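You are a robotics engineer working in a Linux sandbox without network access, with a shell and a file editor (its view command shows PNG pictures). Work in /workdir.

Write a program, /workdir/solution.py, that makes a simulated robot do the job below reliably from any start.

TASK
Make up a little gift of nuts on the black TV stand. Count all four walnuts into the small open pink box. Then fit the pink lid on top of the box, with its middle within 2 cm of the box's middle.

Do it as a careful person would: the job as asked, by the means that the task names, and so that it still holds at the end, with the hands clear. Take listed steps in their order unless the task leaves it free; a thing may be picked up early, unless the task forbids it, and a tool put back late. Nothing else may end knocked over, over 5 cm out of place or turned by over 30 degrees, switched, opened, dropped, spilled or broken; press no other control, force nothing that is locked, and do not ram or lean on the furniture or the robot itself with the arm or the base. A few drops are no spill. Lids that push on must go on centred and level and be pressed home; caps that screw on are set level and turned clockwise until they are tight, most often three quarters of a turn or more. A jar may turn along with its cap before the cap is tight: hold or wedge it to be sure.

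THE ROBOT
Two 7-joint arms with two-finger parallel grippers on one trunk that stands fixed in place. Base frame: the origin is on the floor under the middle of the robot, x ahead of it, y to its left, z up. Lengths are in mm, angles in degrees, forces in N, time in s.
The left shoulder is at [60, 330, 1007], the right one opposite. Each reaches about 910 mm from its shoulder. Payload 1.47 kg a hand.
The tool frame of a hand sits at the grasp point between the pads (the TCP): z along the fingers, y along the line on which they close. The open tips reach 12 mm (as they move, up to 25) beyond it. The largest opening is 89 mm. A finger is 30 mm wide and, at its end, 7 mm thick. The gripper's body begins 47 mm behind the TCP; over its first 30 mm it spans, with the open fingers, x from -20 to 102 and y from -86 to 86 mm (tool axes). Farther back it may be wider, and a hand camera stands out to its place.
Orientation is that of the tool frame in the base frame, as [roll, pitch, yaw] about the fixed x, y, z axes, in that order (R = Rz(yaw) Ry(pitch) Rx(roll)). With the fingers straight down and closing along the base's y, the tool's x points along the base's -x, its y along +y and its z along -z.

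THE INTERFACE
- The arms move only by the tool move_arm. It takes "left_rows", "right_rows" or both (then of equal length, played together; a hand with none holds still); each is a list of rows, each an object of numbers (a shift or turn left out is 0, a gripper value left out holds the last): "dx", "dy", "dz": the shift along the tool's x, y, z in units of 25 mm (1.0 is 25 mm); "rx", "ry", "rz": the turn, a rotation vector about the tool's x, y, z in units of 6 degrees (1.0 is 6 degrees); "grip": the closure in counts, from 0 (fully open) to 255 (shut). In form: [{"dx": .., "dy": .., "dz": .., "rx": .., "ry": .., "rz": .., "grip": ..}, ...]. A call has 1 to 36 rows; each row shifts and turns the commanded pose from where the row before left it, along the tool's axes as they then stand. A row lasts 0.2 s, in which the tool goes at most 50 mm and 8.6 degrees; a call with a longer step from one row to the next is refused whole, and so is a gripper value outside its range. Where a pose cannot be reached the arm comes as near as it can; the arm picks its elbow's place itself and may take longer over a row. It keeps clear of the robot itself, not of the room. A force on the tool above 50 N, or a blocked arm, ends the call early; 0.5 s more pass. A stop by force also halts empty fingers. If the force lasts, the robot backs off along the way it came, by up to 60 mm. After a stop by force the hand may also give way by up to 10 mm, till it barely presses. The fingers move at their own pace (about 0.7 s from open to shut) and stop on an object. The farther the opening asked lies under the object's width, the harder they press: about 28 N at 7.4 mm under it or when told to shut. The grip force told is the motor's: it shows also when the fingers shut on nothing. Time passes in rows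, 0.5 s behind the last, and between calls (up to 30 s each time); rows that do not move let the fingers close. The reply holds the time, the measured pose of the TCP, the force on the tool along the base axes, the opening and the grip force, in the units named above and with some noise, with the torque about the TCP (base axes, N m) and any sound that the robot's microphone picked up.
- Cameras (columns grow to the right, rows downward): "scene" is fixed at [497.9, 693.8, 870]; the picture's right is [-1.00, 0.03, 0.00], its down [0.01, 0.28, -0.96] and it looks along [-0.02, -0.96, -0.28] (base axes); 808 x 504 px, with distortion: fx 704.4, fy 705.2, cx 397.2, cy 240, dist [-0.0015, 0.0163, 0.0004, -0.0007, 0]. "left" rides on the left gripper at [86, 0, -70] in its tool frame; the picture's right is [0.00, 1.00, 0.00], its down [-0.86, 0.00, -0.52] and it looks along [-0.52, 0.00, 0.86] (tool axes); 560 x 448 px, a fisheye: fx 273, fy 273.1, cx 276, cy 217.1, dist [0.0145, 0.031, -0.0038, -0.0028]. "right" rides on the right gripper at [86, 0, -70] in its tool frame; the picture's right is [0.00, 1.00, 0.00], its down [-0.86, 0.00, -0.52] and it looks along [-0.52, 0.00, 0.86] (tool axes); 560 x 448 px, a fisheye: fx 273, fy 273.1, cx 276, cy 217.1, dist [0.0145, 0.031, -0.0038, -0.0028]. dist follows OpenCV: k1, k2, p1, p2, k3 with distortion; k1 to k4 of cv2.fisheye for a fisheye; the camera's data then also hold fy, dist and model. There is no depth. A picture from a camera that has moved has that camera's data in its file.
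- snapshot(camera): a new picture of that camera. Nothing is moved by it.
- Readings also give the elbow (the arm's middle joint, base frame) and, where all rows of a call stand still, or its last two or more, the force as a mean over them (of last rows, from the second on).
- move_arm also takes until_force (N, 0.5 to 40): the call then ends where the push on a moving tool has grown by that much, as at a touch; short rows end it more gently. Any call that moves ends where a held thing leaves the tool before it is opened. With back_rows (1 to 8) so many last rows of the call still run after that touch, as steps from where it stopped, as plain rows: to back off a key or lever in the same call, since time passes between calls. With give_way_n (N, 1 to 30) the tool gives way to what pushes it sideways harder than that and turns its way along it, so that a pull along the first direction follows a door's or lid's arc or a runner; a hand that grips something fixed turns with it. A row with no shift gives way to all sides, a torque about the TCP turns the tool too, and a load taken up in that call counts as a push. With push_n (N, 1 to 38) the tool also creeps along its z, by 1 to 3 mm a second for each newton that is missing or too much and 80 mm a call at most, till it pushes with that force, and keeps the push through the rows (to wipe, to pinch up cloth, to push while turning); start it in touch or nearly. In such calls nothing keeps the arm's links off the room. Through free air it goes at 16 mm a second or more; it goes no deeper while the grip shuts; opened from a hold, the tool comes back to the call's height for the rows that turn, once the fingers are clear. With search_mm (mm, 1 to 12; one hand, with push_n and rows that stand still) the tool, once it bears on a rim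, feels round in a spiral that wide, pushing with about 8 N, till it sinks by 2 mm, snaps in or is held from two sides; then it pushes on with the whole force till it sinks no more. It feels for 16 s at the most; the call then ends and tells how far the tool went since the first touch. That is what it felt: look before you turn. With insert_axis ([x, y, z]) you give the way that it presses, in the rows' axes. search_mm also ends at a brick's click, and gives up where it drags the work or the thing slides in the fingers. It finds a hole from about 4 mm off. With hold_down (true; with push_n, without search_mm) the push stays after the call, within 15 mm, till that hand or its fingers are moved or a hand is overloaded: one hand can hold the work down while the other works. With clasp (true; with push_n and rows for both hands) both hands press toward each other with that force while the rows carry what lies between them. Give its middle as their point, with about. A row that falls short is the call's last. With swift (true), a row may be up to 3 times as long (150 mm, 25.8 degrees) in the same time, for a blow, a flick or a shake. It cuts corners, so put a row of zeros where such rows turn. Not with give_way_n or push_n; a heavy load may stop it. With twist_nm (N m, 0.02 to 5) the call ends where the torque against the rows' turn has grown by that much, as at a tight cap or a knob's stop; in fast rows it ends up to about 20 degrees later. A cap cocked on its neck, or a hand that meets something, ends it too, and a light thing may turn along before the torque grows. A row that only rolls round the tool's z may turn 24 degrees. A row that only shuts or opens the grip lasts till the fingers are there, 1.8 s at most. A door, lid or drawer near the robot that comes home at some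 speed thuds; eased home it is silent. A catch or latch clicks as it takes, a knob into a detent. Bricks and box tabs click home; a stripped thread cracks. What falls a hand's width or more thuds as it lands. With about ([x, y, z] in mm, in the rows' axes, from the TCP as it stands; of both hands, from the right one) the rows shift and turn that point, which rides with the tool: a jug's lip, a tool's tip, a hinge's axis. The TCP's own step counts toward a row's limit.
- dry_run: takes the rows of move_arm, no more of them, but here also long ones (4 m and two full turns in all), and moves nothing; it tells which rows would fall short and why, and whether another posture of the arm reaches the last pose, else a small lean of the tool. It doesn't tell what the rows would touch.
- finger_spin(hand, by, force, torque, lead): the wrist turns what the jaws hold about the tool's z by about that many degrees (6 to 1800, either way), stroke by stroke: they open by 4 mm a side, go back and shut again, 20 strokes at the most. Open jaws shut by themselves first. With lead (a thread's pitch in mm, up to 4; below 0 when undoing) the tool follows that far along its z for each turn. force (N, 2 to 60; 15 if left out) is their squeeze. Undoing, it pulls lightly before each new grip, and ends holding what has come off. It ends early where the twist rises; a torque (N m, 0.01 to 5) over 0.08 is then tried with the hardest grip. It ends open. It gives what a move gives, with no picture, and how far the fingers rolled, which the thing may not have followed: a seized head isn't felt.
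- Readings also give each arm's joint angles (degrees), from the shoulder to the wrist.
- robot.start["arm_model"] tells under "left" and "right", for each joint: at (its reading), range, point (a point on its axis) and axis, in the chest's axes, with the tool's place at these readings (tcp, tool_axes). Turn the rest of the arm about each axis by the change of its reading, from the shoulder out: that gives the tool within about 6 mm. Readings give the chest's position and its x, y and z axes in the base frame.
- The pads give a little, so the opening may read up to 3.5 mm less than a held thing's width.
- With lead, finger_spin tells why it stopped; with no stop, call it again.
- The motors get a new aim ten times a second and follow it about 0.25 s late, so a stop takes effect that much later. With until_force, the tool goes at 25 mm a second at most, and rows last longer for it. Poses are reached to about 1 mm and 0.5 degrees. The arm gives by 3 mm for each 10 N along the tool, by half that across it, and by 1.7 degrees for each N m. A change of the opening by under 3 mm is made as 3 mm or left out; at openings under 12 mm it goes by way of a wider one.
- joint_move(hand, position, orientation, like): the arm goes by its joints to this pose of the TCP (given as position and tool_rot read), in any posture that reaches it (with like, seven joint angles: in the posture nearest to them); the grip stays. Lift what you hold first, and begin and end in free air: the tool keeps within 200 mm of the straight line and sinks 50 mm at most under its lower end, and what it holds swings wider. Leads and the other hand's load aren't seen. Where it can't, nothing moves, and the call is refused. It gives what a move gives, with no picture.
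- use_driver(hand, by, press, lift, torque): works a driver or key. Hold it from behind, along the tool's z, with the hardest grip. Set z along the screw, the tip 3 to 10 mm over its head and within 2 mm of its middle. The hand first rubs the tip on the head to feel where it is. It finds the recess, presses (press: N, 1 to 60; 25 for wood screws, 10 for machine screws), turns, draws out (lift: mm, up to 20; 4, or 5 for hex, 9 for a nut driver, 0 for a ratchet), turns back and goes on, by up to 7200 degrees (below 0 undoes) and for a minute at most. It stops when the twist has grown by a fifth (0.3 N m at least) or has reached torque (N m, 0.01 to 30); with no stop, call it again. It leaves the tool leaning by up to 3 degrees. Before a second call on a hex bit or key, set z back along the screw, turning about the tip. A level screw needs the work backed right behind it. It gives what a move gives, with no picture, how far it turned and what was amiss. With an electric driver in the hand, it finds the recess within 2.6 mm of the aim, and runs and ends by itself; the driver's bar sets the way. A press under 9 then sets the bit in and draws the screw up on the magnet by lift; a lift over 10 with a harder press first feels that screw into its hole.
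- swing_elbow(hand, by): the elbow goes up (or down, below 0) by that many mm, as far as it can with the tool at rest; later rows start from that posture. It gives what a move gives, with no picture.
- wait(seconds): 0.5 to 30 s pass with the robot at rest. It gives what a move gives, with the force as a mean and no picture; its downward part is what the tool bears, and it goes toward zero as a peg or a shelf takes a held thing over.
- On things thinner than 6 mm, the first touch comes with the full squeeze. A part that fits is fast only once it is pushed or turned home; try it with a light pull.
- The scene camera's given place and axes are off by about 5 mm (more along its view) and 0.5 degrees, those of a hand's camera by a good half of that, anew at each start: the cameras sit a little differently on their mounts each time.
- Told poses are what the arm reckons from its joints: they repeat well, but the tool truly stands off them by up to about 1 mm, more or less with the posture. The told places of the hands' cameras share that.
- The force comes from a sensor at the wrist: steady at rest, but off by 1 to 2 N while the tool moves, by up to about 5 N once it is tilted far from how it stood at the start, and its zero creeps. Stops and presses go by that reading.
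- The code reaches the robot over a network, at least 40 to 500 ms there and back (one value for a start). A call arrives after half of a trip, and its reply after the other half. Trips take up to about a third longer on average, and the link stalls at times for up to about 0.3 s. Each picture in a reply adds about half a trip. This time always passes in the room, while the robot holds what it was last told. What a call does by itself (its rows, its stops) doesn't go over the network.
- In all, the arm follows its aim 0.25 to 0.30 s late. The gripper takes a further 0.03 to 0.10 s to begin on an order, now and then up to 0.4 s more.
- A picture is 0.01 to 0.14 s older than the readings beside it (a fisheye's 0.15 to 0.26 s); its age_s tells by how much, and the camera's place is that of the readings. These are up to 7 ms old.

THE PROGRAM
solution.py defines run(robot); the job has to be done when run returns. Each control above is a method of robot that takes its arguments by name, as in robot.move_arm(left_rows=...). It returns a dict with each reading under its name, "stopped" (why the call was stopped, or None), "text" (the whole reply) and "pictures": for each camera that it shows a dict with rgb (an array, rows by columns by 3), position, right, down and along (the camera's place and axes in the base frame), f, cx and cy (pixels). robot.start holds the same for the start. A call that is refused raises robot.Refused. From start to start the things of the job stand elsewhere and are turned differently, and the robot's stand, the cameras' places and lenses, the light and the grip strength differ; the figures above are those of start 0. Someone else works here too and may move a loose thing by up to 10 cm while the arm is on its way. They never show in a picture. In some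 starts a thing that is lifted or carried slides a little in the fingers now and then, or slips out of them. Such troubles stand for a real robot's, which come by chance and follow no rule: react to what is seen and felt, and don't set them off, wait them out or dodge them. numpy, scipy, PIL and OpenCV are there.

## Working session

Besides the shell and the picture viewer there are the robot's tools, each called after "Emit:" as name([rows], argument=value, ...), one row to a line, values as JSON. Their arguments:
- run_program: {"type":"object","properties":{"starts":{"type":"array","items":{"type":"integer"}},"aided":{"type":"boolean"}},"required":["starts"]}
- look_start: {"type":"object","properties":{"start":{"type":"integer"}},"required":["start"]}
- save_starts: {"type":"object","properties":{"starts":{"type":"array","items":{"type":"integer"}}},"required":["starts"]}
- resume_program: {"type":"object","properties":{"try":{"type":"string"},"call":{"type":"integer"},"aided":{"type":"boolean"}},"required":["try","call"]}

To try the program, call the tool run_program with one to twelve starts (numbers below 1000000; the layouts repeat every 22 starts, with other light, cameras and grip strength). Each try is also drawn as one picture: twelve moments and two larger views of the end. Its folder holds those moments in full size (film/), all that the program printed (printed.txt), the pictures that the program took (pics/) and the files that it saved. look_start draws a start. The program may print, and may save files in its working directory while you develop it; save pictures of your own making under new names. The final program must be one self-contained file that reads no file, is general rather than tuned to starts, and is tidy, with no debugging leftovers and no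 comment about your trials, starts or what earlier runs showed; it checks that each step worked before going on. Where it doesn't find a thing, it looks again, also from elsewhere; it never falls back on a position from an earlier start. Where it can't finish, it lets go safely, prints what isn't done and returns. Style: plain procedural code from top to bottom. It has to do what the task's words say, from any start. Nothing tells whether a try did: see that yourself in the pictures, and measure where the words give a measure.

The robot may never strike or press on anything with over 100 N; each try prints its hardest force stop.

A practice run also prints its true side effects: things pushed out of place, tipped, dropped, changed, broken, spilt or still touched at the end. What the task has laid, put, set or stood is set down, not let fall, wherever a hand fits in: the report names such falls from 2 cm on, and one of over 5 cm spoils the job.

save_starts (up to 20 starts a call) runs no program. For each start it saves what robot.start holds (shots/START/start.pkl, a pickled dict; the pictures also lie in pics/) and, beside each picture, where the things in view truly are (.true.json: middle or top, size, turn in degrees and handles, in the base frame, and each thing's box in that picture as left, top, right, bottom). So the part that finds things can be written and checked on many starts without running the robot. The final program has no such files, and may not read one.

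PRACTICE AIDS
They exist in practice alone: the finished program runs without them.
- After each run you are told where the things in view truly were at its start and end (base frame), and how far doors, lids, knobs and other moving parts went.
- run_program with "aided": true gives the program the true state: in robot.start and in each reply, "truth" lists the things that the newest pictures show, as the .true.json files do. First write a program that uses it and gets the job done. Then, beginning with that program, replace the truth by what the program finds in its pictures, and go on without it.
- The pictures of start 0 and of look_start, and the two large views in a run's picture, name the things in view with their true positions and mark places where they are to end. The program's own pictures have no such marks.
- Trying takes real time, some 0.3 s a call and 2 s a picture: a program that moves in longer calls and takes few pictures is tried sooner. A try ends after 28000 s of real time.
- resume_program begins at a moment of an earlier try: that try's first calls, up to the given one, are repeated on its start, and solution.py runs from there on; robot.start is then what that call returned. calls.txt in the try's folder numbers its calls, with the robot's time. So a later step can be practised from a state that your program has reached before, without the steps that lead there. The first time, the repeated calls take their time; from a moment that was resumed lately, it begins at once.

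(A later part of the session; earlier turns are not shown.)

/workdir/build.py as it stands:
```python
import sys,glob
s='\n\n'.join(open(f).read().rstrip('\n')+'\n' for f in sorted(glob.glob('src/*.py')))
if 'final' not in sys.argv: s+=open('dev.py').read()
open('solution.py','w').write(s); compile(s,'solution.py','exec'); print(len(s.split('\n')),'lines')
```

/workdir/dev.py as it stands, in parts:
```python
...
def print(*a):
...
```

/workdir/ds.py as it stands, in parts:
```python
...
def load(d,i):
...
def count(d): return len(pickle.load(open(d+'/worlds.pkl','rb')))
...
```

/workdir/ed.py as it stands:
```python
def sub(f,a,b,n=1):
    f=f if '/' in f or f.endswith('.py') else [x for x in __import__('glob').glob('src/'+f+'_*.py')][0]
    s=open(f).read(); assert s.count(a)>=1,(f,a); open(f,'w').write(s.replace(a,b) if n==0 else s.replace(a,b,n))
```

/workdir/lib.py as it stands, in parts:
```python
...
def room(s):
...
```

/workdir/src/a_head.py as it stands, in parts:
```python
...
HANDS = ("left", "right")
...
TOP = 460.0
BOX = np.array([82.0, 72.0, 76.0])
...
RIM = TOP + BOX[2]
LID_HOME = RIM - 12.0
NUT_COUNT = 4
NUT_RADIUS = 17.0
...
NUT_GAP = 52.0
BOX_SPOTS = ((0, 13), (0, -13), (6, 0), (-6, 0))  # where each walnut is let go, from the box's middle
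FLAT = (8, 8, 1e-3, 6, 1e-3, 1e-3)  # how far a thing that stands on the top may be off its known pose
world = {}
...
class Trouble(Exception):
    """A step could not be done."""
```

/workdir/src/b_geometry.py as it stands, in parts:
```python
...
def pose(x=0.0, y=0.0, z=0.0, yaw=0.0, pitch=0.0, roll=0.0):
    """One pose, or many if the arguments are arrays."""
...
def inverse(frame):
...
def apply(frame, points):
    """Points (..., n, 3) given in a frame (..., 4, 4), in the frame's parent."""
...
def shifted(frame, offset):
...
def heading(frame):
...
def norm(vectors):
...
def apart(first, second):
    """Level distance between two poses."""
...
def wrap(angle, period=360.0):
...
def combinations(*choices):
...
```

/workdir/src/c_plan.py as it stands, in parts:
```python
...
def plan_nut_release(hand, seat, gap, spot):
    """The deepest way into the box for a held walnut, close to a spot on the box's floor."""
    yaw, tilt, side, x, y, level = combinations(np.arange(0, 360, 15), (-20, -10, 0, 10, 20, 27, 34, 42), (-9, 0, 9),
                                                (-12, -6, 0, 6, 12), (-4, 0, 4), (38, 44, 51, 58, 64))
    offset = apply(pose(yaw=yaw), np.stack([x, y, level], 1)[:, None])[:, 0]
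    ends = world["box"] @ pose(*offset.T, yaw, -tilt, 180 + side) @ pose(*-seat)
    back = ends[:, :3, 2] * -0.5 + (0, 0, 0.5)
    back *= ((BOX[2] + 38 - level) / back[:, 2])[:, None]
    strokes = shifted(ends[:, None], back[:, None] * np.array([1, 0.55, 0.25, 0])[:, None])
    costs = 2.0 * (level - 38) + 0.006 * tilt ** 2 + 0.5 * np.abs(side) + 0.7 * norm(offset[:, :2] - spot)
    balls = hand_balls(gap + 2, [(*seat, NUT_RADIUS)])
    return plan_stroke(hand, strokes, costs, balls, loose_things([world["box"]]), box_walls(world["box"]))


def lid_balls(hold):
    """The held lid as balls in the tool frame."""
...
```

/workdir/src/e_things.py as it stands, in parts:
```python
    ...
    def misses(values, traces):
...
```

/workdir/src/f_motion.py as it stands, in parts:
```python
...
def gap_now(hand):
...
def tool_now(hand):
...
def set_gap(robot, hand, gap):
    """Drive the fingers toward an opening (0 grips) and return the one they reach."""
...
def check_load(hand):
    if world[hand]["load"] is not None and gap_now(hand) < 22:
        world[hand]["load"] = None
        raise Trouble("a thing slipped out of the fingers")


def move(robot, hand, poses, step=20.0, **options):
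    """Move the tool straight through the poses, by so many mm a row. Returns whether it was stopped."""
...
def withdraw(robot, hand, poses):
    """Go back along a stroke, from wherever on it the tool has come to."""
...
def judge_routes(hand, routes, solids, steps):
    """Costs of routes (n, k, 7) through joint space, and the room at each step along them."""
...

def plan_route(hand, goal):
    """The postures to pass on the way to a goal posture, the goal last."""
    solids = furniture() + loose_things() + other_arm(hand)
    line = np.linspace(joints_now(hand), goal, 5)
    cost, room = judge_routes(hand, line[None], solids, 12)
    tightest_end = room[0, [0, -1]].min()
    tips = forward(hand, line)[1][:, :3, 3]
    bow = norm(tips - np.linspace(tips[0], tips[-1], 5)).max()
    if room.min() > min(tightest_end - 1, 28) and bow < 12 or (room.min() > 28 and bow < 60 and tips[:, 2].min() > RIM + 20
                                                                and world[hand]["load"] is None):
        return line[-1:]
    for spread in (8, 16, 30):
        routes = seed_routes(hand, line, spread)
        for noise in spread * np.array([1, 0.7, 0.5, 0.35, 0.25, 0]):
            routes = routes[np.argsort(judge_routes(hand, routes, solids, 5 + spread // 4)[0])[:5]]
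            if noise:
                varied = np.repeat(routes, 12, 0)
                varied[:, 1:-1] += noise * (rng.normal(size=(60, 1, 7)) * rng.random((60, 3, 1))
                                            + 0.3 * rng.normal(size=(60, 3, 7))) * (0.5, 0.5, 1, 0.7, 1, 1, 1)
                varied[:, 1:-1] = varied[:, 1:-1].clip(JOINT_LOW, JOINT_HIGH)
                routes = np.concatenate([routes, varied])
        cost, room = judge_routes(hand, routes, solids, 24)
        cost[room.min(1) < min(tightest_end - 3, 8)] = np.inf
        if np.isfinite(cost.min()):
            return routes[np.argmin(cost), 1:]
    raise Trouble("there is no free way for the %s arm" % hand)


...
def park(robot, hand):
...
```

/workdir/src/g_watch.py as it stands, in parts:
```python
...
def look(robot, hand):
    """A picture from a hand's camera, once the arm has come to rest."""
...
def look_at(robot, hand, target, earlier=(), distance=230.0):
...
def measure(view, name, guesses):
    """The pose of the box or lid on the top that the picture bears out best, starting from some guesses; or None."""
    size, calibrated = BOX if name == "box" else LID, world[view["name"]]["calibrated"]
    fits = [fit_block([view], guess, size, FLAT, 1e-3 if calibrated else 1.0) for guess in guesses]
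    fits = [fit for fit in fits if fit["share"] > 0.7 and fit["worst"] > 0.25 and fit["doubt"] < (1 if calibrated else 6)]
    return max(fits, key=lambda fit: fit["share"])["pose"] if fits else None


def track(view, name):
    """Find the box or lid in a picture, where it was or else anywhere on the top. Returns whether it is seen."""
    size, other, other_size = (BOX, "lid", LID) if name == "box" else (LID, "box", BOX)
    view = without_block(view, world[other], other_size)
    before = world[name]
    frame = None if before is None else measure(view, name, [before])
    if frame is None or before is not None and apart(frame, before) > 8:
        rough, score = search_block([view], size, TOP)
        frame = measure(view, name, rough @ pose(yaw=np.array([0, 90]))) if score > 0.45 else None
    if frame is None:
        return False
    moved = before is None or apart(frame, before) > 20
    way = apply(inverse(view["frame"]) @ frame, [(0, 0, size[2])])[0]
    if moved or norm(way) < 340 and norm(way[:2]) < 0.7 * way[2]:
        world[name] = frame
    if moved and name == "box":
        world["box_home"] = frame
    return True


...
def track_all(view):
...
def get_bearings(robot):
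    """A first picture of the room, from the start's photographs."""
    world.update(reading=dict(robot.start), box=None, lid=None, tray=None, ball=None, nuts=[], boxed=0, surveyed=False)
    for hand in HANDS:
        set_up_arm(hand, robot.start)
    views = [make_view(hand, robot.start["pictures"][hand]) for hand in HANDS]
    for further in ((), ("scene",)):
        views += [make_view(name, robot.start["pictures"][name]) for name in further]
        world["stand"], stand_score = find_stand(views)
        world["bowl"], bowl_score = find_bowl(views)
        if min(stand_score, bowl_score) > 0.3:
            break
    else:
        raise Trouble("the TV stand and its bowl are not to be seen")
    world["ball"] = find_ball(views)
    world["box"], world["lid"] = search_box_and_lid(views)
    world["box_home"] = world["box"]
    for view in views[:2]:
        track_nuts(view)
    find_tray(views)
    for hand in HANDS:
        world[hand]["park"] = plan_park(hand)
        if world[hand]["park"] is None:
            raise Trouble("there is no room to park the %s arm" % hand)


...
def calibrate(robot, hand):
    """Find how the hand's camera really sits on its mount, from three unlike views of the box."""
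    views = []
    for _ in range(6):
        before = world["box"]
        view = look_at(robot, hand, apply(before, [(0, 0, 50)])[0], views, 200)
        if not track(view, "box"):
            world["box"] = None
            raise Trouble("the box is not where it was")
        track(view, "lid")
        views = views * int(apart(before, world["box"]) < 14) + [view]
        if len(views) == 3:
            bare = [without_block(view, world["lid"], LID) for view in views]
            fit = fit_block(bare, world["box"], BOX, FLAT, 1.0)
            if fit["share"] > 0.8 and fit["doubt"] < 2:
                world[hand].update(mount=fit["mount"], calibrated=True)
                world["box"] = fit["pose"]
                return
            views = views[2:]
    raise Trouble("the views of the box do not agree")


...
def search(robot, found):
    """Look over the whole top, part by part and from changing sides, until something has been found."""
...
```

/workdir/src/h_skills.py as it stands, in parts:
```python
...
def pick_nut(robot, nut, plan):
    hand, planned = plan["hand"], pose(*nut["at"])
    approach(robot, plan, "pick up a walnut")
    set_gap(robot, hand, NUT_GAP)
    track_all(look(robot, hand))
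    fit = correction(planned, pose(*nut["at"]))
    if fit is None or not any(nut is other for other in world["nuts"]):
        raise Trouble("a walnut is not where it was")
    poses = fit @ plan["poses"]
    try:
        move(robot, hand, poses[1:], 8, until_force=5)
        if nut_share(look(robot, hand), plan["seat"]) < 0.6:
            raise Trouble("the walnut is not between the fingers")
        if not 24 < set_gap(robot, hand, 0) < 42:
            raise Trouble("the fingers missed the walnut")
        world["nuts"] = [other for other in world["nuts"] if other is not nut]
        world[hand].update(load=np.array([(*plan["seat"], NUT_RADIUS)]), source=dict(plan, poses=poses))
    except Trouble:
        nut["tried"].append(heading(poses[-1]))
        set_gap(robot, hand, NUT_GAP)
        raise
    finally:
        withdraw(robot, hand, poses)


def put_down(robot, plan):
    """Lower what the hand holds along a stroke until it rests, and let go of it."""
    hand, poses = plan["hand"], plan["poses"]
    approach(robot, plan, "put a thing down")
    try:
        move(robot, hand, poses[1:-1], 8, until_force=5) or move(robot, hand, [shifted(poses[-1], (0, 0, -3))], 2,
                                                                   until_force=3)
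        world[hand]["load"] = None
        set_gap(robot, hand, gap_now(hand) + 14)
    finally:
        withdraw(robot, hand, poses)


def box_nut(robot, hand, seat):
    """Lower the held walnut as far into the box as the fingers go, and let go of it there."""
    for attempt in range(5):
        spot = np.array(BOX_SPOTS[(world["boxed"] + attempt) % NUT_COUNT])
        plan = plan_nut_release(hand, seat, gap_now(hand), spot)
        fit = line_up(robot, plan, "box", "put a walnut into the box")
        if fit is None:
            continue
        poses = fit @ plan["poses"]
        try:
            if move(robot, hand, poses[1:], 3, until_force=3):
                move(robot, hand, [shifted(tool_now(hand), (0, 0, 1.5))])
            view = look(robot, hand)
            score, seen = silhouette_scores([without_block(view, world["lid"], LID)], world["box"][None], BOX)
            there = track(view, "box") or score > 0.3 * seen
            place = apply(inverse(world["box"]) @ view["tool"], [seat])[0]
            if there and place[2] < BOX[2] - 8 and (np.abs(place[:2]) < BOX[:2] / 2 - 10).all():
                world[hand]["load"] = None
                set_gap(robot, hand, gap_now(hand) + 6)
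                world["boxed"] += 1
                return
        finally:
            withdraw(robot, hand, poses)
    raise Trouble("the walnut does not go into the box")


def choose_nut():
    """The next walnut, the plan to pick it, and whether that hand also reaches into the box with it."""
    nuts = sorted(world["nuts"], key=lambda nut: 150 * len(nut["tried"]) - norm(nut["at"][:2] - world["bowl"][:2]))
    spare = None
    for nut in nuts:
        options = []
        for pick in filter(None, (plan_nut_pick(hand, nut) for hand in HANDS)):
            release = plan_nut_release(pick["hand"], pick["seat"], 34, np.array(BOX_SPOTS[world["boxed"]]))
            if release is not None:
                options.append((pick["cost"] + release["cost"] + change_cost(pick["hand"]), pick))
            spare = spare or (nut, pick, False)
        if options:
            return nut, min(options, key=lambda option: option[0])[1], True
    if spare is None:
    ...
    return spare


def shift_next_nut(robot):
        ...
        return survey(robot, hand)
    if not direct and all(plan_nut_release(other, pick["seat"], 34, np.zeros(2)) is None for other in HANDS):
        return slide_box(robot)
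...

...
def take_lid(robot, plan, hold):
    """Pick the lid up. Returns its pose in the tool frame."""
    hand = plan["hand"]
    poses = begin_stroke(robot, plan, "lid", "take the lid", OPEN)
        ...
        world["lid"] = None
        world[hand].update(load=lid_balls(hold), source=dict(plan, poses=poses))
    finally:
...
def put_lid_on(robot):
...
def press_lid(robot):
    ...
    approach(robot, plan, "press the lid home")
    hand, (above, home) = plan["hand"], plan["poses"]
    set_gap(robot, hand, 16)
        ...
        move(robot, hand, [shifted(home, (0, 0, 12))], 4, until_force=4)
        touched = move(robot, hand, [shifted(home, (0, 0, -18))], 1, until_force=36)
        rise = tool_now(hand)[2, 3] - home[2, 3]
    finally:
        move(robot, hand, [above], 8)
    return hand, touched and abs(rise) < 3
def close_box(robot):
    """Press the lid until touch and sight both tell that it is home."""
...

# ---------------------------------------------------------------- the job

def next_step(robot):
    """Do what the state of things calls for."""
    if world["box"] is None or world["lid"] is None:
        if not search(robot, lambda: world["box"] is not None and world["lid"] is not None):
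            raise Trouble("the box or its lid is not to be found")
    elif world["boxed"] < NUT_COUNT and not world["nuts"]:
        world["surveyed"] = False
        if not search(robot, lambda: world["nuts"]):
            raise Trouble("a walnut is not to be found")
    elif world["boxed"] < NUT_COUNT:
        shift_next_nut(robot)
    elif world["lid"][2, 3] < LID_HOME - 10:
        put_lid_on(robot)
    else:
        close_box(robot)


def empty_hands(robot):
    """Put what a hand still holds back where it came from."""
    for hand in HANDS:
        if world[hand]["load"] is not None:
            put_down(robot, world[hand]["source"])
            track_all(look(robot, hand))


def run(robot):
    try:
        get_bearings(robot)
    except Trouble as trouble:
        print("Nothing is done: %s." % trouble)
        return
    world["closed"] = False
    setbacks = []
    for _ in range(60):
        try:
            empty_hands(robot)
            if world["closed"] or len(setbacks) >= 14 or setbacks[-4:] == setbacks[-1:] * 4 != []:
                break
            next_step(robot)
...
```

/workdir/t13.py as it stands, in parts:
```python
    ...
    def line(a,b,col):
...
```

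```bash
cd /workdir && cat > /tmp/e.py <<'E'
from ed import sub
sub('a', '''BOX_SPOTS = ((0, 13), (0, -13), (6, 0), (-6, 0))  # where each walnut is let go, from the box's middle''',
 '''# Where each walnut is best let go, in the box's frame: one to a corner, so that they do not pile up.
BOX_SPOTS = np.array([(12, 14, 38), (-12, -14, 38), (-19, 13, 51), (19, -13, 51)], float)''')
sub('c', '''    """The deepest way into the box for a held walnut, close to a spot on the box's floor."""
    yaw, tilt, side, x, y, level = combinations(np.arange(0, 360, 15), (-20, -10, 0, 10, 20, 27, 34, 42), (-9, 0, 9),
                                                (-12, -6, 0, 6, 12), (-4, 0, 4), (38, 44, 51, 58, 64))
    offset = apply(pose(yaw=yaw), np.stack([x, y, level], 1)[:, None])[:, 0]
''', '''    """A way into the box for a held walnut that ends as near to a spot in it as the fingers allow."""
    shares = (1, 0.65, 0.3, 0, -0.4)
    yaw, tilt, side, x, y, level = combinations(np.arange(0, 360, 15), (-20, -10, 0, 10, 20, 27, 34, 42), (-10, 0, 10),
                                                shares, shares, (38, 44, 51, 58, 64))
    offset = np.stack([x * spot[0], y * spot[1], level], 1)
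''')
sub('c', '''    costs = 2.0 * (level - 38) + 0.006 * tilt ** 2 + 0.5 * np.abs(side) + 0.7 * norm(offset[:, :2] - spot)
''', '''    costs = (1.5 * np.maximum(level - spot[2], 0) + 0.3 * (level - 38) + 1.5 * norm(offset[:, :2] - spot[:2])
             + 0.006 * tilt ** 2 + 0.2 * np.abs(side))
''')
sub('h', '''np.array(BOX_SPOTS[world["boxed"]]))''', '''BOX_SPOTS[world["boxed"] % NUT_COUNT])''')
sub('h', '''34, np.zeros(2))''', '''34, BOX_SPOTS[0])''')
sub('h', '''        spot = np.array(BOX_SPOTS[(world["boxed"] + attempt) % NUT_COUNT])
        plan = plan_nut_release(hand, seat, gap_now(hand), spot)
''', '''        plan = plan_nut_release(hand, seat, gap_now(hand), BOX_SPOTS[(world["boxed"] + attempt) % NUT_COUNT])
        highest = min((46 if world["boxed"] < 2 else 56) + 4 * attempt, BOX[2] - 10)
''')
sub('h', '''            if move(robot, hand, poses[1:], 3, until_force=3):
                move(robot, hand, [shifted(tool_now(hand), (0, 0, 1.5))])
            view = look(robot, hand)
''', '''            if move(robot, hand, poses[1:], 3, until_force=3):
                if apply(tool_now(hand), [seat])[0, 2] > TOP + highest and tool_now(hand)[2, 3] > poses[-1, 2, 3] + 3:
                    continue
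                move(robot, hand, [shifted(tool_now(hand), (0, 0, 1.5))])
            view = look(robot, hand)
''')
sub('h', '''            if there and place[2] < BOX[2] - 8 and (np.abs(place[:2]) < BOX[:2] / 2 - 10).all():
                world[hand]["load"] = None
                set_gap(robot, hand, gap_now(hand) + 6)
                world["boxed"] += 1
                return
        finally:
            withdraw(robot, hand, poses)
''', '''            if not there or (np.abs(place[:2]) > BOX[:2] / 2 - 10).any():
                continue
            load, world[hand]["load"] = world[hand]["load"], None
            set_gap(robot, hand, gap_now(hand) + 6)
        finally:
            withdraw(robot, hand, poses)
        if set_gap(robot, hand, 16) < 22:
            world["boxed"] += 1
            return
        world[hand]["load"] = load
''')
sub('h', '''        touched = move(robot, hand, [shifted(home, (0, 0, -18))], 1, until_force=36)
''', '''        touched = move(robot, hand, [shifted(home, (0, 0, -40))], 1.5, until_force=36)
''')
sub('h', '''    hand, (above, home) = plan["hand"], plan["poses"]''', '''    hand, home = plan["hand"], plan["poses"][-1]''')
sub('h', '''        move(robot, hand, [above], 8)''', '''        move(robot, hand, [shifted(tool_now(hand), (0, 0, 40))], 8)''')
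sub('g', '''fit["share"] > 0.7 and fit["worst"] > 0.25''', '''fit["share"] > 0.62 and fit["worst"] > 0.25''')
sub('g', '''    if frame is None:
        return False
    moved =''', '''    if frame is None:
        return False
    if before is not None and abs(wrap(heading(frame) - heading(before))) > 90:
        frame = frame @ pose(yaw=180)
    moved =''')
sub('g', '''    views = []
    for _ in range(6):
        before = world["box"]
        view = look_at(robot, hand, apply(before, [(0, 0, 50)])[0], views, 200)
        if not track(view, "box"):
            world["box"] = None
            raise Trouble("the box is not where it was")
''', '''    views, misses = [], []
    for _ in range(7):
        before = world["box"]
        view = look_at(robot, hand, apply(before, [(0, 0, 50)])[0], views + misses, 200)
        if not track(view, "box"):
            misses.append(view)
            if len(misses) > 1:
                world["box"] = None
                raise Trouble("the box is not where it was")
            continue
''')
sub('f', '''def plan_route(hand, goal):''', '''def roomy(room, wanted):
    """Whether routes keep the room wanted, except close to ends that are tighter than that themselves."""
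    ramp = np.linspace(-3, 100, room.shape[1])
    return (room > np.minimum(np.minimum(room[:, :1] + ramp, room[:, -1:] + ramp[::-1]), wanted)).all(1)


def plan_route(hand, goal):''')
sub('f', '''    cost, room = judge_routes(hand, line[None], solids, 12)
    tightest_end = room[0, [0, -1]].min()
''', '''    room = judge_routes(hand, line[None], solids, 12)[1]
''')
sub('f', '''    if room.min() > min(tightest_end - 1, 28) and bow < 12 or (room.min() > 28 and bow < 60 and tips[:, 2].min() > RIM + 20
                                                                and world[hand]["load"] is None):
        return line[-1:]
''', '''    high = world[hand]["load"] is None and tips[:, 2].min() > RIM + 20
    if bow < 12 and roomy(room, np.clip(room[0, [0, -1]].min() - 1, 8, 28)) or high and bow < 60 and room.min() > 28:
        return line[-1:]
''')
sub('f', '''        cost[room.min(1) < min(tightest_end - 3, 8)] = np.inf
''', '''        cost[~roomy(room, 8)] = np.inf
''')
E
python /tmp/e.py && cat > t20.py <<'E'
import lib,time
from ds import *
class R: pass
for s in map(int,sys.argv[1:]):
    r=R(); r.start=lib.load(s); world.clear(); get_bearings(r); o=''
    seat=np.array([3,0,16.4])
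    for k in range(4):
        t=time.process_time(); ps=[p for p in (plan_nut_release(h,seat,34,BOX_SPOTS[k]) for h in HANDS) if p]; p=min(ps,key=lambda p:p['cost'])
        T=inverse(world['box'])@p['poses'][-1]; e=Rotation.from_matrix(T[:3,:3]).as_euler('xyz',True)
        o+=' | %s %s y%.0f p%.0f r%.0f c%.0f %.1fs'%(p['hand'][0],apply(T,[seat])[0].round(),e[2],e[1],wrap(e[0]-180),p['cost'],time.process_time()-t)
    print(s,o,flush=True)
E
python t20.py 0 2 3 7 11 16 9
```

```text
0  | l [-0. 14. 38.] y90 p0 r0 c21 2.2s | l [ 0. -9. 38.] y90 p0 r0 c23 2.1s | l [-19.   4.  51.] y180 p0 r-10 c25 1.9s | l [19. -4. 51.] y0 p0 r-10 c23 2.0s
2  | l [ 8. -6. 58.] y-90 p-34 r10 c95 1.5s | l [ -0. -14.  58.] y-90 p-42 r0 c85 1.3s | l [-0.  0. 64.] y-90 p-34 r10 c88 1.4s | l [ 6. -8. 58.] y-90 p-34 r10 c67 1.4s
3  | l [ 4. -0. 44.] y105 p20 r0 c48 2.2s | l [-8. -9. 51.] y-105 p-20 r-0 c47 1.8s | l [-6.  4. 51.] y-90 p-20 r-0 c41 2.2s | l [  6. -13.  51.] y-90 p-20 r-0 c38 1.8s
7  | l [-0.  9. 38.] y-90 p0 r-0 c30 2.1s | l [ -0. -14.  38.] y-90 p0 r-0 c29 2.2s | l [-19.   4.  51.] y180 p0 r-10 c24 2.1s | l [  6. -13.  51.] y-90 p10 r-0 c31 1.8s
11  | l [-0.  9. 38.] y-90 p0 r-0 c26 2.0s | l [ -0. -14.  38.] y-90 p0 r-0 c25 2.3s | l [-19.   4.  51.] y180 p0 r-10 c23 1.9s | l [19. -4. 51.] y0 p0 r-10 c32 1.8s
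16  | l [ 4. -0. 44.] y105 p20 r0 c45 1.8s | l [ 5. -4. 44.] y105 p20 r0 c51 1.6s | l [-6.  4. 51.] y-90 p-20 r-0 c41 1.8s | l [ 6. -4. 44.] y105 p20 r0 c37 1.5s
9  | l [-0.  9. 38.] y-90 p0 r-0 c25 1.7s | l [ -0. -14.  38.] y-90 p0 r-0 c24 2.0s | l [-19.   4.  51.] y180 p0 r-10 c24 2.0s | l [  6. -13.  51.] y-90 p0 r-0 c30 1.9s
```

```bash
cd /workdir && cat > /tmp/e.py <<'E'
from ed import sub
sub('f', '''    if world[hand]["load"] is not None and gap_now(hand) < 22:
        world[hand]["load"] = None
        raise Trouble("a thing slipped out of the fingers")
''', '''    if world[hand]["load"] is not None and gap_now(hand) < 0.65 * world[hand]["width"]:
        world[hand]["load"] = None
        world["slips"].append(tool_now(hand))
        raise Trouble("a thing slipped out of the fingers")
''')
sub('h', '''        world[hand].update(load=np.array([(*plan["seat"], NUT_RADIUS)]), source=dict(plan, poses=poses))''',
 '''        world[hand].update(load=np.array([(*plan["seat"], NUT_RADIUS)]), width=gap_now(hand),
                           source=dict(plan, poses=poses))''')
sub('h', '''world[hand].update(load=lid_balls(hold), source''', '''world[hand].update(load=lid_balls(hold), width=gap_now(hand), source''')
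sub('h', '''        move(robot, hand, poses[1:-1], 8, until_force=5) or move(robot, hand, [shifted(poses[-1], (0, 0, -3))], 2,
                                                                   until_force=3)
''', '''        if not move(robot, hand, poses[1:-1], 8, until_force=5):
            move(robot, hand, [shifted(poses[-1], (0, 0, -3))], 2, until_force=3)
''')
sub('h', '''poses[1:], 3, until_force=3):''', '''poses[1:], 4, until_force=3 + 3 * attempt):''')
sub('h', '''    """Pick the lid up. Returns its pose in the tool frame."""
''', '')
sub('g', '''nuts=[], boxed=0, surveyed=False)''', '''nuts=[], slips=[], boxed=0,
                 surveyed=False, closed=False)''')
s = open('src/h_skills.py').read()
s = s[:s.index('# ---------------------------------------------------------------- the job')]
s += '''# ---------------------------------------------------------------- the job

def find_missing_nut(robot):
    """Search the top; a walnut that slipped over the box and lies nowhere else has fallen into it."""
    world["surveyed"] = False
    if search(robot, lambda: world["nuts"]):
        return
    fallen_in = [tool for tool in world["slips"] if apart(tool, world["box"]) < 60]
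    if not fallen_in:
        raise Trouble("a walnut is not to be found")
    world["boxed"] += len(fallen_in)
    world["slips"] = []


def next_step(robot):
    """Do what the state of things calls for."""
    if world["box"] is None or world["lid"] is None:
        if not search(robot, lambda: world["box"] is not None and world["lid"] is not None):
            raise Trouble("the box or its lid is not to be found")
    elif world["boxed"] < NUT_COUNT and not world["nuts"]:
        find_missing_nut(robot)
    elif world["boxed"] < NUT_COUNT:
        shift_next_nut(robot)
    elif world["lid"][2, 3] < LID_HOME - 10:
        put_lid_on(robot)
    else:
        close_box(robot)


def empty_hands(robot):
    """Put what a hand still holds back where it came from."""
    for hand in HANDS:
        if world[hand]["load"] is not None:
            put_down(robot, world[hand]["source"])
            track_all(look(robot, hand))


def work(robot):
    """Go on step by step until the box is closed, or the setbacks are too many or too much alike."""
    setbacks = []
    for _ in range(60):
        try:
            empty_hands(robot)
            if world["closed"] or len(setbacks) >= 14 or any(setbacks.count(kind) >= 5 for kind in setbacks):
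                return
            next_step(robot)
        except (Trouble, robot.Refused) as trouble:
            print("Setback: %s." % trouble)
            setbacks.append(str(trouble))


def run(robot):
    try:
        get_bearings(robot)
    except (Trouble, robot.Refused) as trouble:
        print("Nothing is done: %s." % trouble)
        return
    work(robot)
    for hand in HANDS:
        try:
            park(robot, hand)
        except (Trouble, robot.Refused) as trouble:
            print("The %s arm stays where it is: %s." % (hand, trouble))
    if world["closed"]:
        print("Done: the walnuts are in the box and the lid is pressed home.")
    else:
        print("Not done: %d of %d walnuts are in the box, and the lid is not fitted." % (world["boxed"], NUT_COUNT))
'''
open('src/h_skills.py','w').write(s)
E
python /tmp/e.py && python build.py
```

```text
1782 lines
```

Emit:
run_program(starts=[7,1,4,5,6,8,9,10], aided=true)

```text
start 7: the program ran to its end; ended at 341 s after 227 calls; force stops 0; side effects: none; picture: runs/012_start7/film.png
truly, at the start (base frame, mm): walnut middle [679.0, -155.0, 487.0], turned -135.0 degrees; bead box middle [488.0, 190.0, 498.0], turned 45.0 degrees; walnut middle [615.0, -148.0, 487.0], turned -135.0 degrees; walnut middle [651.0, -85.0, 487.0], turned -135.0 degrees; walnut middle [594.0, -71.0, 487.0], turned -135.0 degrees; bead box lid middle [721.0, 174.0, 468.0], turned 56.0 degrees; tablet case middle [633.0, -110.0, 466.0], turned -61.0 degrees; glass paperweight middle [674.0, -292.0, 491.0], turned -69.0 degrees; pedestal bowl middle [783.0, -235.0, 537.0], turned -69.0 degrees; old telephone handset middle [764.0, -381.0, 504.0], turned -57.0 degrees; slim telephone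 middle [764.0, -381.0, 475.0], turned -57.0 degrees
truly, at the end (base frame, mm): bead box middle [483.0, 192.0, 498.0], turned 44.0 degrees; bead box lid middle [484.0, 192.0, 532.0], turned 44.0 degrees; small photo frame middle [215.0, 523.0, 1096.0], turned -45.0 degrees
truly, parts that move: disc tray slides from 0 (shut) to 135 (open) mm: 0 at the start, 0 to 0 on the way, 0 at the end; disc player play button slides from 0 (shut) to 2 (open) mm: -0 at the start, -0 to -0 on the way, -0 at the end; disc player eject button slides from 0 (shut) to 2 (open) mm: -0 at the start, -0 to -0 on the way, -0 at the end
Setback: the fingertips missed the lid.
Setback: the lid is not where it was.
Done: the walnuts are in the box and the lid is pressed home.

start 1: the program ran to its end; ended at 372 s after 229 calls; force stops 0; side effects: none; picture: runs/012_start1/film.png
truly, at the start (base frame, mm): walnut middle [679.0, -155.0, 487.0], turned -135.0 degrees; bead box middle [523.0, 198.0, 498.0], turned 47.0 degrees; walnut middle [615.0, -148.0, 487.0], turned -135.0 degrees; walnut middle [651.0, -85.0, 487.0], turned -135.0 degrees; walnut middle [594.0, -71.0, 487.0], turned -135.0 degrees; bead box lid middle [672.0, 185.0, 468.0], turned 139.0 degrees; tablet case middle [633.0, -110.0, 466.0], turned -61.0 degrees; glass paperweight middle [674.0, -292.0, 491.0], turned -69.0 degrees; pedestal bowl middle [783.0, -235.0, 537.0], turned -69.0 degrees; old telephone handset middle [764.0, -381.0, 504.0], turned -57.0 degrees; slim telephone middle [764.0, -381.0, 475.0], turned -57.0 degrees
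truly, at the end (base frame, mm): bead box middle [502.0, 193.0, 498.0], turned 62.0 degrees; bead box lid middle [503.0, 193.0, 532.0], turned -118.0 degrees; small photo frame middle [215.0, 523.0, 1096.0], turned -45.0 degrees
truly, parts that move: disc tray slides from 0 (shut) to 135 (open) mm: 0 at the start, 0 to 0 on the way, 0 at the end
Setback: the lid is not where it was.
Done: the walnuts are in the box and the lid is pressed home.

start 4: the program ran to its end; ended at 328 s after 186 calls; force stops 0; side effects: none; picture: runs/012_start4/film.png
truly, at the start (base frame, mm): walnut middle [679.0, -14.0, 487.0], turned -135.0 degrees; bead box middle [551.0, 206.0, 498.0], turned -29.0 degrees; walnut middle [615.0, -7.0, 487.0], turned -135.0 degrees; walnut middle [651.0, 57.0, 487.0], turned -135.0 degrees; walnut middle [590.0, 81.0, 487.0], turned 172.0 degrees; bead box lid middle [688.0, 279.0, 468.0], turned -33.0 degrees; glass paperweight middle [674.0, -151.0, 491.0], turned -69.0 degrees; old telephone handset middle [764.0, -240.0, 504.0], turned -57.0 degrees; pedestal bowl middle [783.0, -93.0, 537.0], turned -69.0 degrees; slim telephone middle [764.0, -240.0, 475.0], turned -57.0 degrees; tablet case middle [633.0, 31.0, 466.0], turned -61.0 degrees
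truly, at the end (base frame, mm): bead box middle [560.0, 179.0, 498.0], turned -49.0 degrees; bead box lid middle [561.0, 179.0, 532.0], turned -49.0 degrees
truly, parts that move: disc tray slides from 0 (shut) to 135 (open) mm: 0 at the start, 0 to 0 on the way, 0 at the end; disc player eject button slides from 0 (shut) to 2 (open) mm: -0 at the start, -0 to -0 on the way, -0 at the end; disc player play button slides from 0 (shut) to 2 (open) mm: -0 at the start, -0 to -0 on the way, -0 at the end
Done: the walnuts are in the box and the lid is pressed home.

start 5: the program ran to its end; ended at 317 s after 210 calls; force stops 0; side effects: none; picture: runs/012_start5/film.png
truly, at the start (base frame, mm): walnut middle [679.0, -155.0, 487.0], turned -135.0 degrees; bead box middle [660.0, 110.0, 498.0], turned -111.0 degrees; walnut middle [615.0, -148.0, 487.0], turned -135.0 degrees; walnut middle [651.0, -85.0, 487.0], turned -135.0 degrees; walnut middle [621.0, -45.0, 487.0], turned -152.0 degrees; bead box lid middle [606.0, 240.0, 468.0], turned -153.0 degrees; glass paperweight middle [674.0, -292.0, 491.0], turned -69.0 degrees; tablet case middle [633.0, -110.0, 466.0], turned -61.0 degrees; pedestal bowl middle [783.0, -235.0, 537.0], turned -69.0 degrees; old telephone handset middle [764.0, -381.0, 504.0], turned -57.0 degrees
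truly, at the end (base frame, mm): bead box middle [672.0, 99.0, 498.0], turned -112.0 degrees; bead box lid middle [672.0, 98.0, 532.0], turned -112.0 degrees; small photo frame middle [215.0, 523.0, 1096.0], turned -45.0 degrees; keepsake plaque middle [90.0, 583.0, 1094.0], turned -49.0 degrees
truly, parts that move: disc tray slides from 0 (shut) to 135 (open) mm: 0 at the start, 0 to 0 on the way, 0 at the end
Setback: the lid is not where it was.
Done: the walnuts are in the box and the lid is pressed home.

start 6: the program ran to its end; ended at 363 s after 244 calls; force stops 0; side effects: none; picture: runs/012_start6/film.png
truly, at the start (base frame, mm): walnut middle [714.0, -49.0, 487.0], turned -135.0 degrees; bead box middle [588.0, 190.0, 498.0], turned 24.0 degrees; walnut middle [651.0, -42.0, 487.0], turned -135.0 degrees; walnut middle [686.0, 21.0, 487.0], turned -135.0 degrees; walnut middle [629.0, 35.0, 487.0], turned -135.0 degrees; bead box lid middle [705.0, 309.0, 468.0], turned 0.0 degrees; glass paperweight middle [710.0, -187.0, 491.0], turned -69.0 degrees; tablet case middle [669.0, -4.0, 466.0], turned -61.0 degrees; pedestal bowl middle [818.0, -129.0, 537.0], turned -69.0 degrees; old telephone handset middle [799.0, -275.0, 504.0], turned -57.0 degrees; slim telephone middle [799.0, -275.0, 475.0], turned -57.0 degrees
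truly, at the end (base frame, mm): bead box middle [586.0, 186.0, 498.0], turned 16.0 degrees; bead box lid middle [587.0, 186.0, 532.0], turned 16.0 degrees; small photo frame middle [250.0, 629.0, 1096.0], turned -45.0 degrees; keepsake plaque middle [126.0, 689.0, 1094.0], turned -49.0 degrees
truly, parts that move: disc tray slides from 0 (shut) to 135 (open) mm: 0 at the start, 0 to 0 on the way, 0 at the end; disc player play button slides from 0 (shut) to 2 (open) mm: -0 at the start, -0 to -0 on the way, -0 at the end
Setback: the fingers missed the lid.
Setback: the lid is not where it was.
Done: the walnuts are in the box and the lid is pressed home.

start 8: the program ran to its end; ended at 329 s after 225 calls; force stops 0; side effects: none; picture: runs/012_start8/film.png
truly, at the start (base frame, mm): walnut middle [470.0, -290.0, 487.0], turned 180.0 degrees; bead box middle [731.0, -1.0, 498.0], turned -157.0 degrees; walnut middle [430.0, -240.0, 487.0], turned 180.0 degrees; walnut middle [520.0, -184.0, 487.0], turned -80.0 degrees; walnut middle [470.0, -170.0, 487.0], turned 180.0 degrees; bead box lid middle [619.0, 78.0, 468.0], turned -79.0 degrees; old telephone handset middle [371.0, -510.0, 504.0], turned -102.0 degrees; slim telephone middle [371.0, -510.0, 475.0], turned -102.0 degrees; glass paperweight middle [370.0, -384.0, 491.0], turned -114.0 degrees; pedestal bowl middle [487.0, -420.0, 537.0], turned -114.0 degrees
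truly, at the end (base frame, mm): bead box middle [733.0, -18.0, 498.0], turned -158.0 degrees; bead box lid middle [735.0, -19.0, 532.0], turned 22.0 degrees; old telephone handset middle [371.0, -510.0, 504.0], turned -102.0 degrees; pedestal bowl middle [487.0, -420.0, 537.0], turned -114.0 degrees; glass paperweight middle [370.0, -384.0, 491.0], turned -114.0 degrees
truly, parts that move: disc tray slides from 0 (shut) to 135 (open) mm: 0 at the start, 0 to 0 on the way, 0 at the end
Setback: the fingers missed the lid.
Setback: the lid is not where it was.
Done: the walnuts are in the box and the lid is pressed home.

start 9: the program ran to its end; ended at 266 s after 176 calls; force stops 0; side effects: none; picture: runs/012_start9/film.png
truly, at the start (base frame, mm): walnut middle [679.0, -85.0, 487.0], turned -135.0 degrees; bead box middle [584.0, 151.0, 498.0], turned -178.0 degrees; walnut middle [615.0, -78.0, 487.0], turned -135.0 degrees; walnut middle [651.0, -14.0, 487.0], turned -135.0 degrees; walnut middle [587.0, -7.0, 487.0], turned -29.0 degrees; bead box lid middle [636.0, 303.0, 468.0], turned 76.0 degrees; tablet case middle [633.0, -39.0, 466.0], turned -61.0 degrees; glass paperweight middle [674.0, -222.0, 491.0], turned -69.0 degrees; pedestal bowl middle [783.0, -164.0, 537.0], turned -69.0 degrees; old telephone handset middle [764.0, -310.0, 504.0], turned -57.0 degrees; slim telephone middle [764.0, -310.0, 475.0], turned -57.0 degrees
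truly, at the end (base frame, mm): bead box middle [592.0, 157.0, 498.0], turned 178.0 degrees; bead box lid middle [593.0, 155.0, 532.0], turned -2.0 degrees
truly, parts that move: disc tray slides from 0 (shut) to 135 (open) mm: 0 at the start, 0 to 0 on the way, 0 at the end
Done: the walnuts are in the box and the lid is pressed home.

start 10: the program ran to its end; ended at 528 s after 341 calls; force stops 0; side effects: bead box was pushed out of place; picture: runs/012_start10/film.png
truly, at the start (base frame, mm): walnut middle [470.0, -290.0, 487.0], turned 180.0 degrees; bead box middle [608.0, 83.0, 498.0], turned 142.0 degrees; walnut middle [430.0, -240.0, 487.0], turned 180.0 degrees; walnut middle [500.0, -220.0, 487.0], turned 180.0 degrees; walnut middle [487.0, -163.0, 487.0], turned -176.0 degrees; bead box lid middle [687.0, -48.0, 468.0], turned 113.0 degrees; pedestal bowl middle [487.0, -420.0, 537.0], turned -114.0 degrees; glass paperweight middle [370.0, -384.0, 491.0], turned -114.0 degrees; tablet case middle [470.0, -226.0, 466.0], turned -106.0 degrees; old telephone handset middle [370.0, -510.0, 504.0], turned -102.0 degrees; slim telephone middle [370.0, -510.0, 475.0], turned -102.0 degrees
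truly, at the end (base frame, mm): bead box middle [604.0, -33.0, 498.0], turned 114.0 degrees; bead box lid middle [605.0, -34.0, 532.0], turned 114.0 degrees; old telephone handset middle [370.0, -510.0, 504.0], turned -102.0 degrees; pedestal bowl middle [487.0, -420.0, 537.0], turned -114.0 degrees; glass paperweight middle [370.0, -384.0, 491.0], turned -114.0 degrees
truly, parts that move: disc tray slides from 0 (shut) to 135 (open) mm: 0 at the start, 0 to 0 on the way, 0 at the end
Setback: the box is not where it was.
Setback: the box or its lid is not to be found.
Setback: the lid lies where no hand can take it.
Setback: the lid lies where no hand can take it.
Setback: the lid lies where no hand can take it.
Setback: the lid lies where no hand can take it.
Setback: the lid lies where no hand can take it.
Not done: 4 of 4 walnuts are in the box, and the lid is not fitted.
```

```bash
cd /workdir; n=$(grep -n "put_lid_on" runs/012_start10/log.txt | head -1 | cut -d: -f1); tail -n +$n runs/012_start10/log.txt | grep -v "plan_route\|track_nuts" | cut -c1-180 | head -84
```

```text
 225.2 > put_lid_on 
 225.2   > drag_lid 
 225.2     > approach draw the lid nearer left cost 43 end (607.0 -41.9 544.7 | y-51.5 p-25.0 r-180.0)
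 235.4     = look #28 (681.9 -41.8 544.2 | y-51.3 p-25.2 r179.9) 
 235.4     = track lid True (687.6 -48.5 460.0 | y113.2 p-0.0 r0.0) TRUE [687.0, -48.0, 468.0] y113.0 t0 
 236.7     = set_gap 36 -> 35.5 
 238.6     = move False 4 want [681.6 -40.8 512.7] at (680.9 -39.8 512.9 | y-51.9 p-24.6 r-179.9) F [0.1, 0.2, 0.2] gap 35.5  
 241.8     = move True 3 want [681.6 -40.8 496.7] at (683.0 -41.6 504.5 | y-51.8 p-25.0 r179.9) F [0.3, 0.4, 0.8] gap 35.5 stopped in row 13 (left hand): the force on the tool chan
 246.3     = move False  want [606.6 -40.4 502. ] at (606.4 -39.9 504.5 | y-51.9 p-25.2 r-179.6) F [1.3, 0.3, 4.3] gap 35.5  
 247.7     = move False  want [606.4 -39.9 546.5] at (604.7 -39.4 543.1 | y-52.0 p-24.9 r-179.7) F [0.8, 0.1, 0.2] gap 35.5  
 248.9     = look #29 (604.9 -39.8 543.4 | y-52.0 p-24.9 r-179.7) 
 248.9     = track box False (601.6 77.9 460.0 | y150.8 p0.0 r0.0) TRUE [602.0, 78.0, 498.0] y151.0 t0 
 248.9     = track lid True (610.8 -45.5 460.0 | y113.5 p-0.0 r0.0) TRUE [610.0, -45.0, 468.0] y114.0 t0 
 248.9 > put_lid_on 
 248.9   > take_lid 
 248.9     > approach take the lid left cost 4 end (609.7 -43.1 483.5 | y-66.5 p-20.0 r180.0)
 255.8     = look #30 (604.9 -32.0 551.4 | y-66.3 p-20.1 r-179.9) 
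 255.8     = track lid True (610.3 -45.4 460.0 | y113.9 p-0.0 r0.0) TRUE [610.0, -45.0, 468.0] y114.0 t0 
 257.4     = set_gap 89 -> 88.3 
 260.8     = move False 5 want [609.3 -43.  483.5] at (608.9 -43.6 482.7 | y-66.2 p-19.8 r179.9) F [0.0, 0.4, 0.2] gap 88.3  
 262.6     = set_gap 0 -> 80.0 
 264.6     = move False  want [604.4 -32.1 551.4] at (604.5 -31.5 551.3 | y-66.2 p-19.8 r179.9) F [0.3, 0.3, 0.2] gap 80.0  
 264.6   > lay_lid left
 265.7     = look #31 (604.6 -31.7 551.4 | y-66.2 p-19.9 r179.9) 
 265.7       = fit_block 1 views share 0.88 worst 1.00 doubt 0.31 
 265.7     = measure_hold (-5.8 -0.3 21.9 | y0.0 p-20.0 r179.9) lid (605.6 -33.4 528.9 | y-66.3 p0.1 r-0.2)  TRUE [605.0, -33.0, 537.0] y114.0 t0 
 265.7     > approach lay the lid on the box left cost 8 end (605.2 80.1 546.5 | y-29.2 p-20.0 r-179.9)
 273.0     = look #32 (551.5 104.8 578.2 | y-29.2 p-20.1 r-179.9) 
 273.0     = track box True (602.1 77.9 460.0 | y150.8 p0.0 r0.0) TRUE [602.0, 78.0, 498.0] y151.0 t0 
 274.4     = look #33 (551.5 104.9 578.2 | y-29.1 p-20.1 r-179.9) 
 274.4       = fit_block 1 views share 0.96 worst 0.88 doubt 0.26 
 274.4     = measure_hold (-6.5 0.0 22.0 | y-0.1 p-19.3 r-180.0) lid (552.7 104.2 555.3 | y-28.9 p-0.8 r0.1)  TRUE [553.0, 104.0, 563.0] y151.0 t0 
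 279.1     = move False 4 want [593.2  76.4 572.2] at (592.8 77.4 572.2 | y-30.9 p-22.8 r-175.5) F [0.5, 0.4, -0.1] gap 80.0  
 281.7     = move False 3 want [593.2  76.4 560.7] at (593.7 76.5 560.0 | y-30.9 p-23.5 r-175.5) F [0.5, 0.5, 0.1] gap 80.0  
 284.4     = move False 5 want [604.1  79.5 560.7] at (604.0 80.0 561.4 | y-30.7 p-23.1 r-175.9) F [0.0, 0.8, 0.2] gap 80.0  
 286.2     = move False 5 want [606.6  80.  555.4] at (607.2 79.3 555.9 | y-29.2 p-19.4 r-179.9) F [-0.2, 0.3, 2.8] gap 80.0  
 290.1     = move False 12 want [606.6  80.  540.9] at (608.4 79.8 546.7 | y-29.5 p-19.8 r180.0) F [-0.1, 1.3, 10.5] gap 80.0  
 294.1     = move False  want [553.1 105.3 578.9] at (550.3 104.9 571.8 | y-29.1 p-18.6 r179.9) F [0.2, 0.3, -1.0] gap 80.0  
 295.3     = look #34 (550.4 105.3 572.0 | y-29.1 p-18.6 r179.9) 
 295.3       = fit_block 1 views share 0.98 worst 0.95 doubt 0.25 
 295.3     = measure_hold (-6.4 -0.2 22.1 | y0.0 p-19.6 r179.8) lid (551.3 104.9 549.0 | y-29.1 p1.0 r-0.2)  TRUE [552.0, 105.0, 557.0] y151.0 t1 
 295.3     > approach lay the lid on the box left cost 4 end (602.3 72.9 547.0 | y-29.3 p-19.6 r-179.8)
 301.0     = look #35 (552.7 105.1 578.9 | y-29.0 p-19.6 r-179.8) 
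 301.0     = track box False (602.1 77.9 460.0 | y150.8 p0.0 r0.0) TRUE [553.0, 104.0, 530.0] y151.0 t0 
 301.0     > approach have a look left cost 6 end (569.9 89.6 656.3 | y-20.0 p-30.0 r180.0)
 303.7     = look #36 (569.9 89.9 656.4 | y-19.9 p-29.8 r179.8) 
 303.7     = track box False (602.1 77.9 460.0 | y150.8 p0.0 r0.0) TRUE [578.0, 86.0, 608.0] y160.0 t10 
 303.7   ! lay_lid Trouble('the box is not where it was')
 303.7 ! put_lid_on Trouble('the box is not where it was')
 303.7 PRINT Setback: the box is not where it was.
 303.7 > put_down 
 303.7   > approach put a thing down left cost 4 end (609.3 -43.0 483.5 | y-66.1 p-20.0 r180.0)
 311.9   = move True 5 want [606.8 -37.5 517.4] at (604.5 -32.0 546.7 | y-65.9 p-19.9 r180.0) F [0.6, 0.7, 0.5] gap 80.0 stopped in row 2 (left hand): the force on the tool changed
 313.0   = set_gap 94 -> 89.0 
 313.9   = move False  want [604.4 -32.1 551.4] at (604.0 -31.9 551.3 | y-66.4 p-19.9 r-180.0) F [0.3, 0.5, 0.3] gap 89.0  
 315.0 = look #37 (604.2 -32.1 551.3 | y-66.4 p-19.9 r-180.0) 
 315.0 = track box False None TRUE [604.0, -33.0, 498.0] y114.0 t0 
 315.0 = track lid False None TRUE [605.0, -34.0, 532.0] y114.0 t0 
 315.0 > search 
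 315.0   > approach have a look left cost 7 end (577.3 -88.7 640.8 | y-100.0 p-45.0 r180.0)
 321.8   = look #38 (577.5 -88.4 640.9 | y-100.0 p-44.8 r179.9) 
 321.8   = track box False None TRUE [604.0, -33.0, 498.0] y114.0 t0 
 321.8   = track lid False None TRUE [605.0, -34.0, 532.0] y114.0 t0 
 321.8   > approach have a look left cost 16 end (706.2 86.1 644.4 | y-20.0 p-15.0 r180.0)
 329.2   = look #39 (705.9 86.6 644.7 | y-20.1 p-15.1 r179.9) 
 329.2   = track box False None TRUE [604.0, -33.0, 498.0] y114.0 t0 
 329.2   = track lid False None TRUE [605.0, -34.0, 532.0] y114.0 t0 
 329.2   > approach have a look left cost 32 end (448.7 -231.5 653.9 | y160.0 p15.0 r180.0)
 337.0   = look #40 (448.8 -231.5 654.3 | y160.2 p15.0 r-179.9) 
 337.0   = track box False None TRUE [604.0, -33.0, 498.0] y114.0 t0 
 337.0   = track lid False None TRUE [605.0, -34.0, 532.0] y114.0 t0 
 337.0   > approach have a look left cost 64 end (579.6 -208.5 626.5 | y-60.0 p-45.0 r180.0)
 344.7   = look #41 (579.3 -208.1 626.8 | y-60.1 p-44.9 r180.0) 
 344.7   = track box False None TRUE [604.0, -33.0, 498.0] y114.0 t0 
 344.7   = track lid False None TRUE [605.0, -34.0, 532.0] y114.0 t0 
 344.7   > approach have a look right cost 65 end (143.9 -555.9 633.8 | y40.0 p-45.0 r180.0)
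 353.5     = set_gap 89 -> 89.0 
 363.5   = look #42 (143.9 -555.9 633.9 | y40.1 p-45.1 r-179.9) 
 363.5   = track box False None TRUE [604.0, -33.0, 498.0] y114.0 t0 
 363.5   = track lid False None TRUE [605.0, -34.0, 532.0] y114.0 t0 
 363.5   > approach have a look left cost 195 end (482.6 -193.9 768.9 | y120.0 p15.0 r180.0)
 373.8     = set_gap 89 -> 89.0 
 381.8   = look #43 (482.7 -193.0 769.4 | y120.0 p14.9 r179.8) 
 381.8   = track box False None TRUE [604.0, -33.0, 498.0] y114.0 t0 
```

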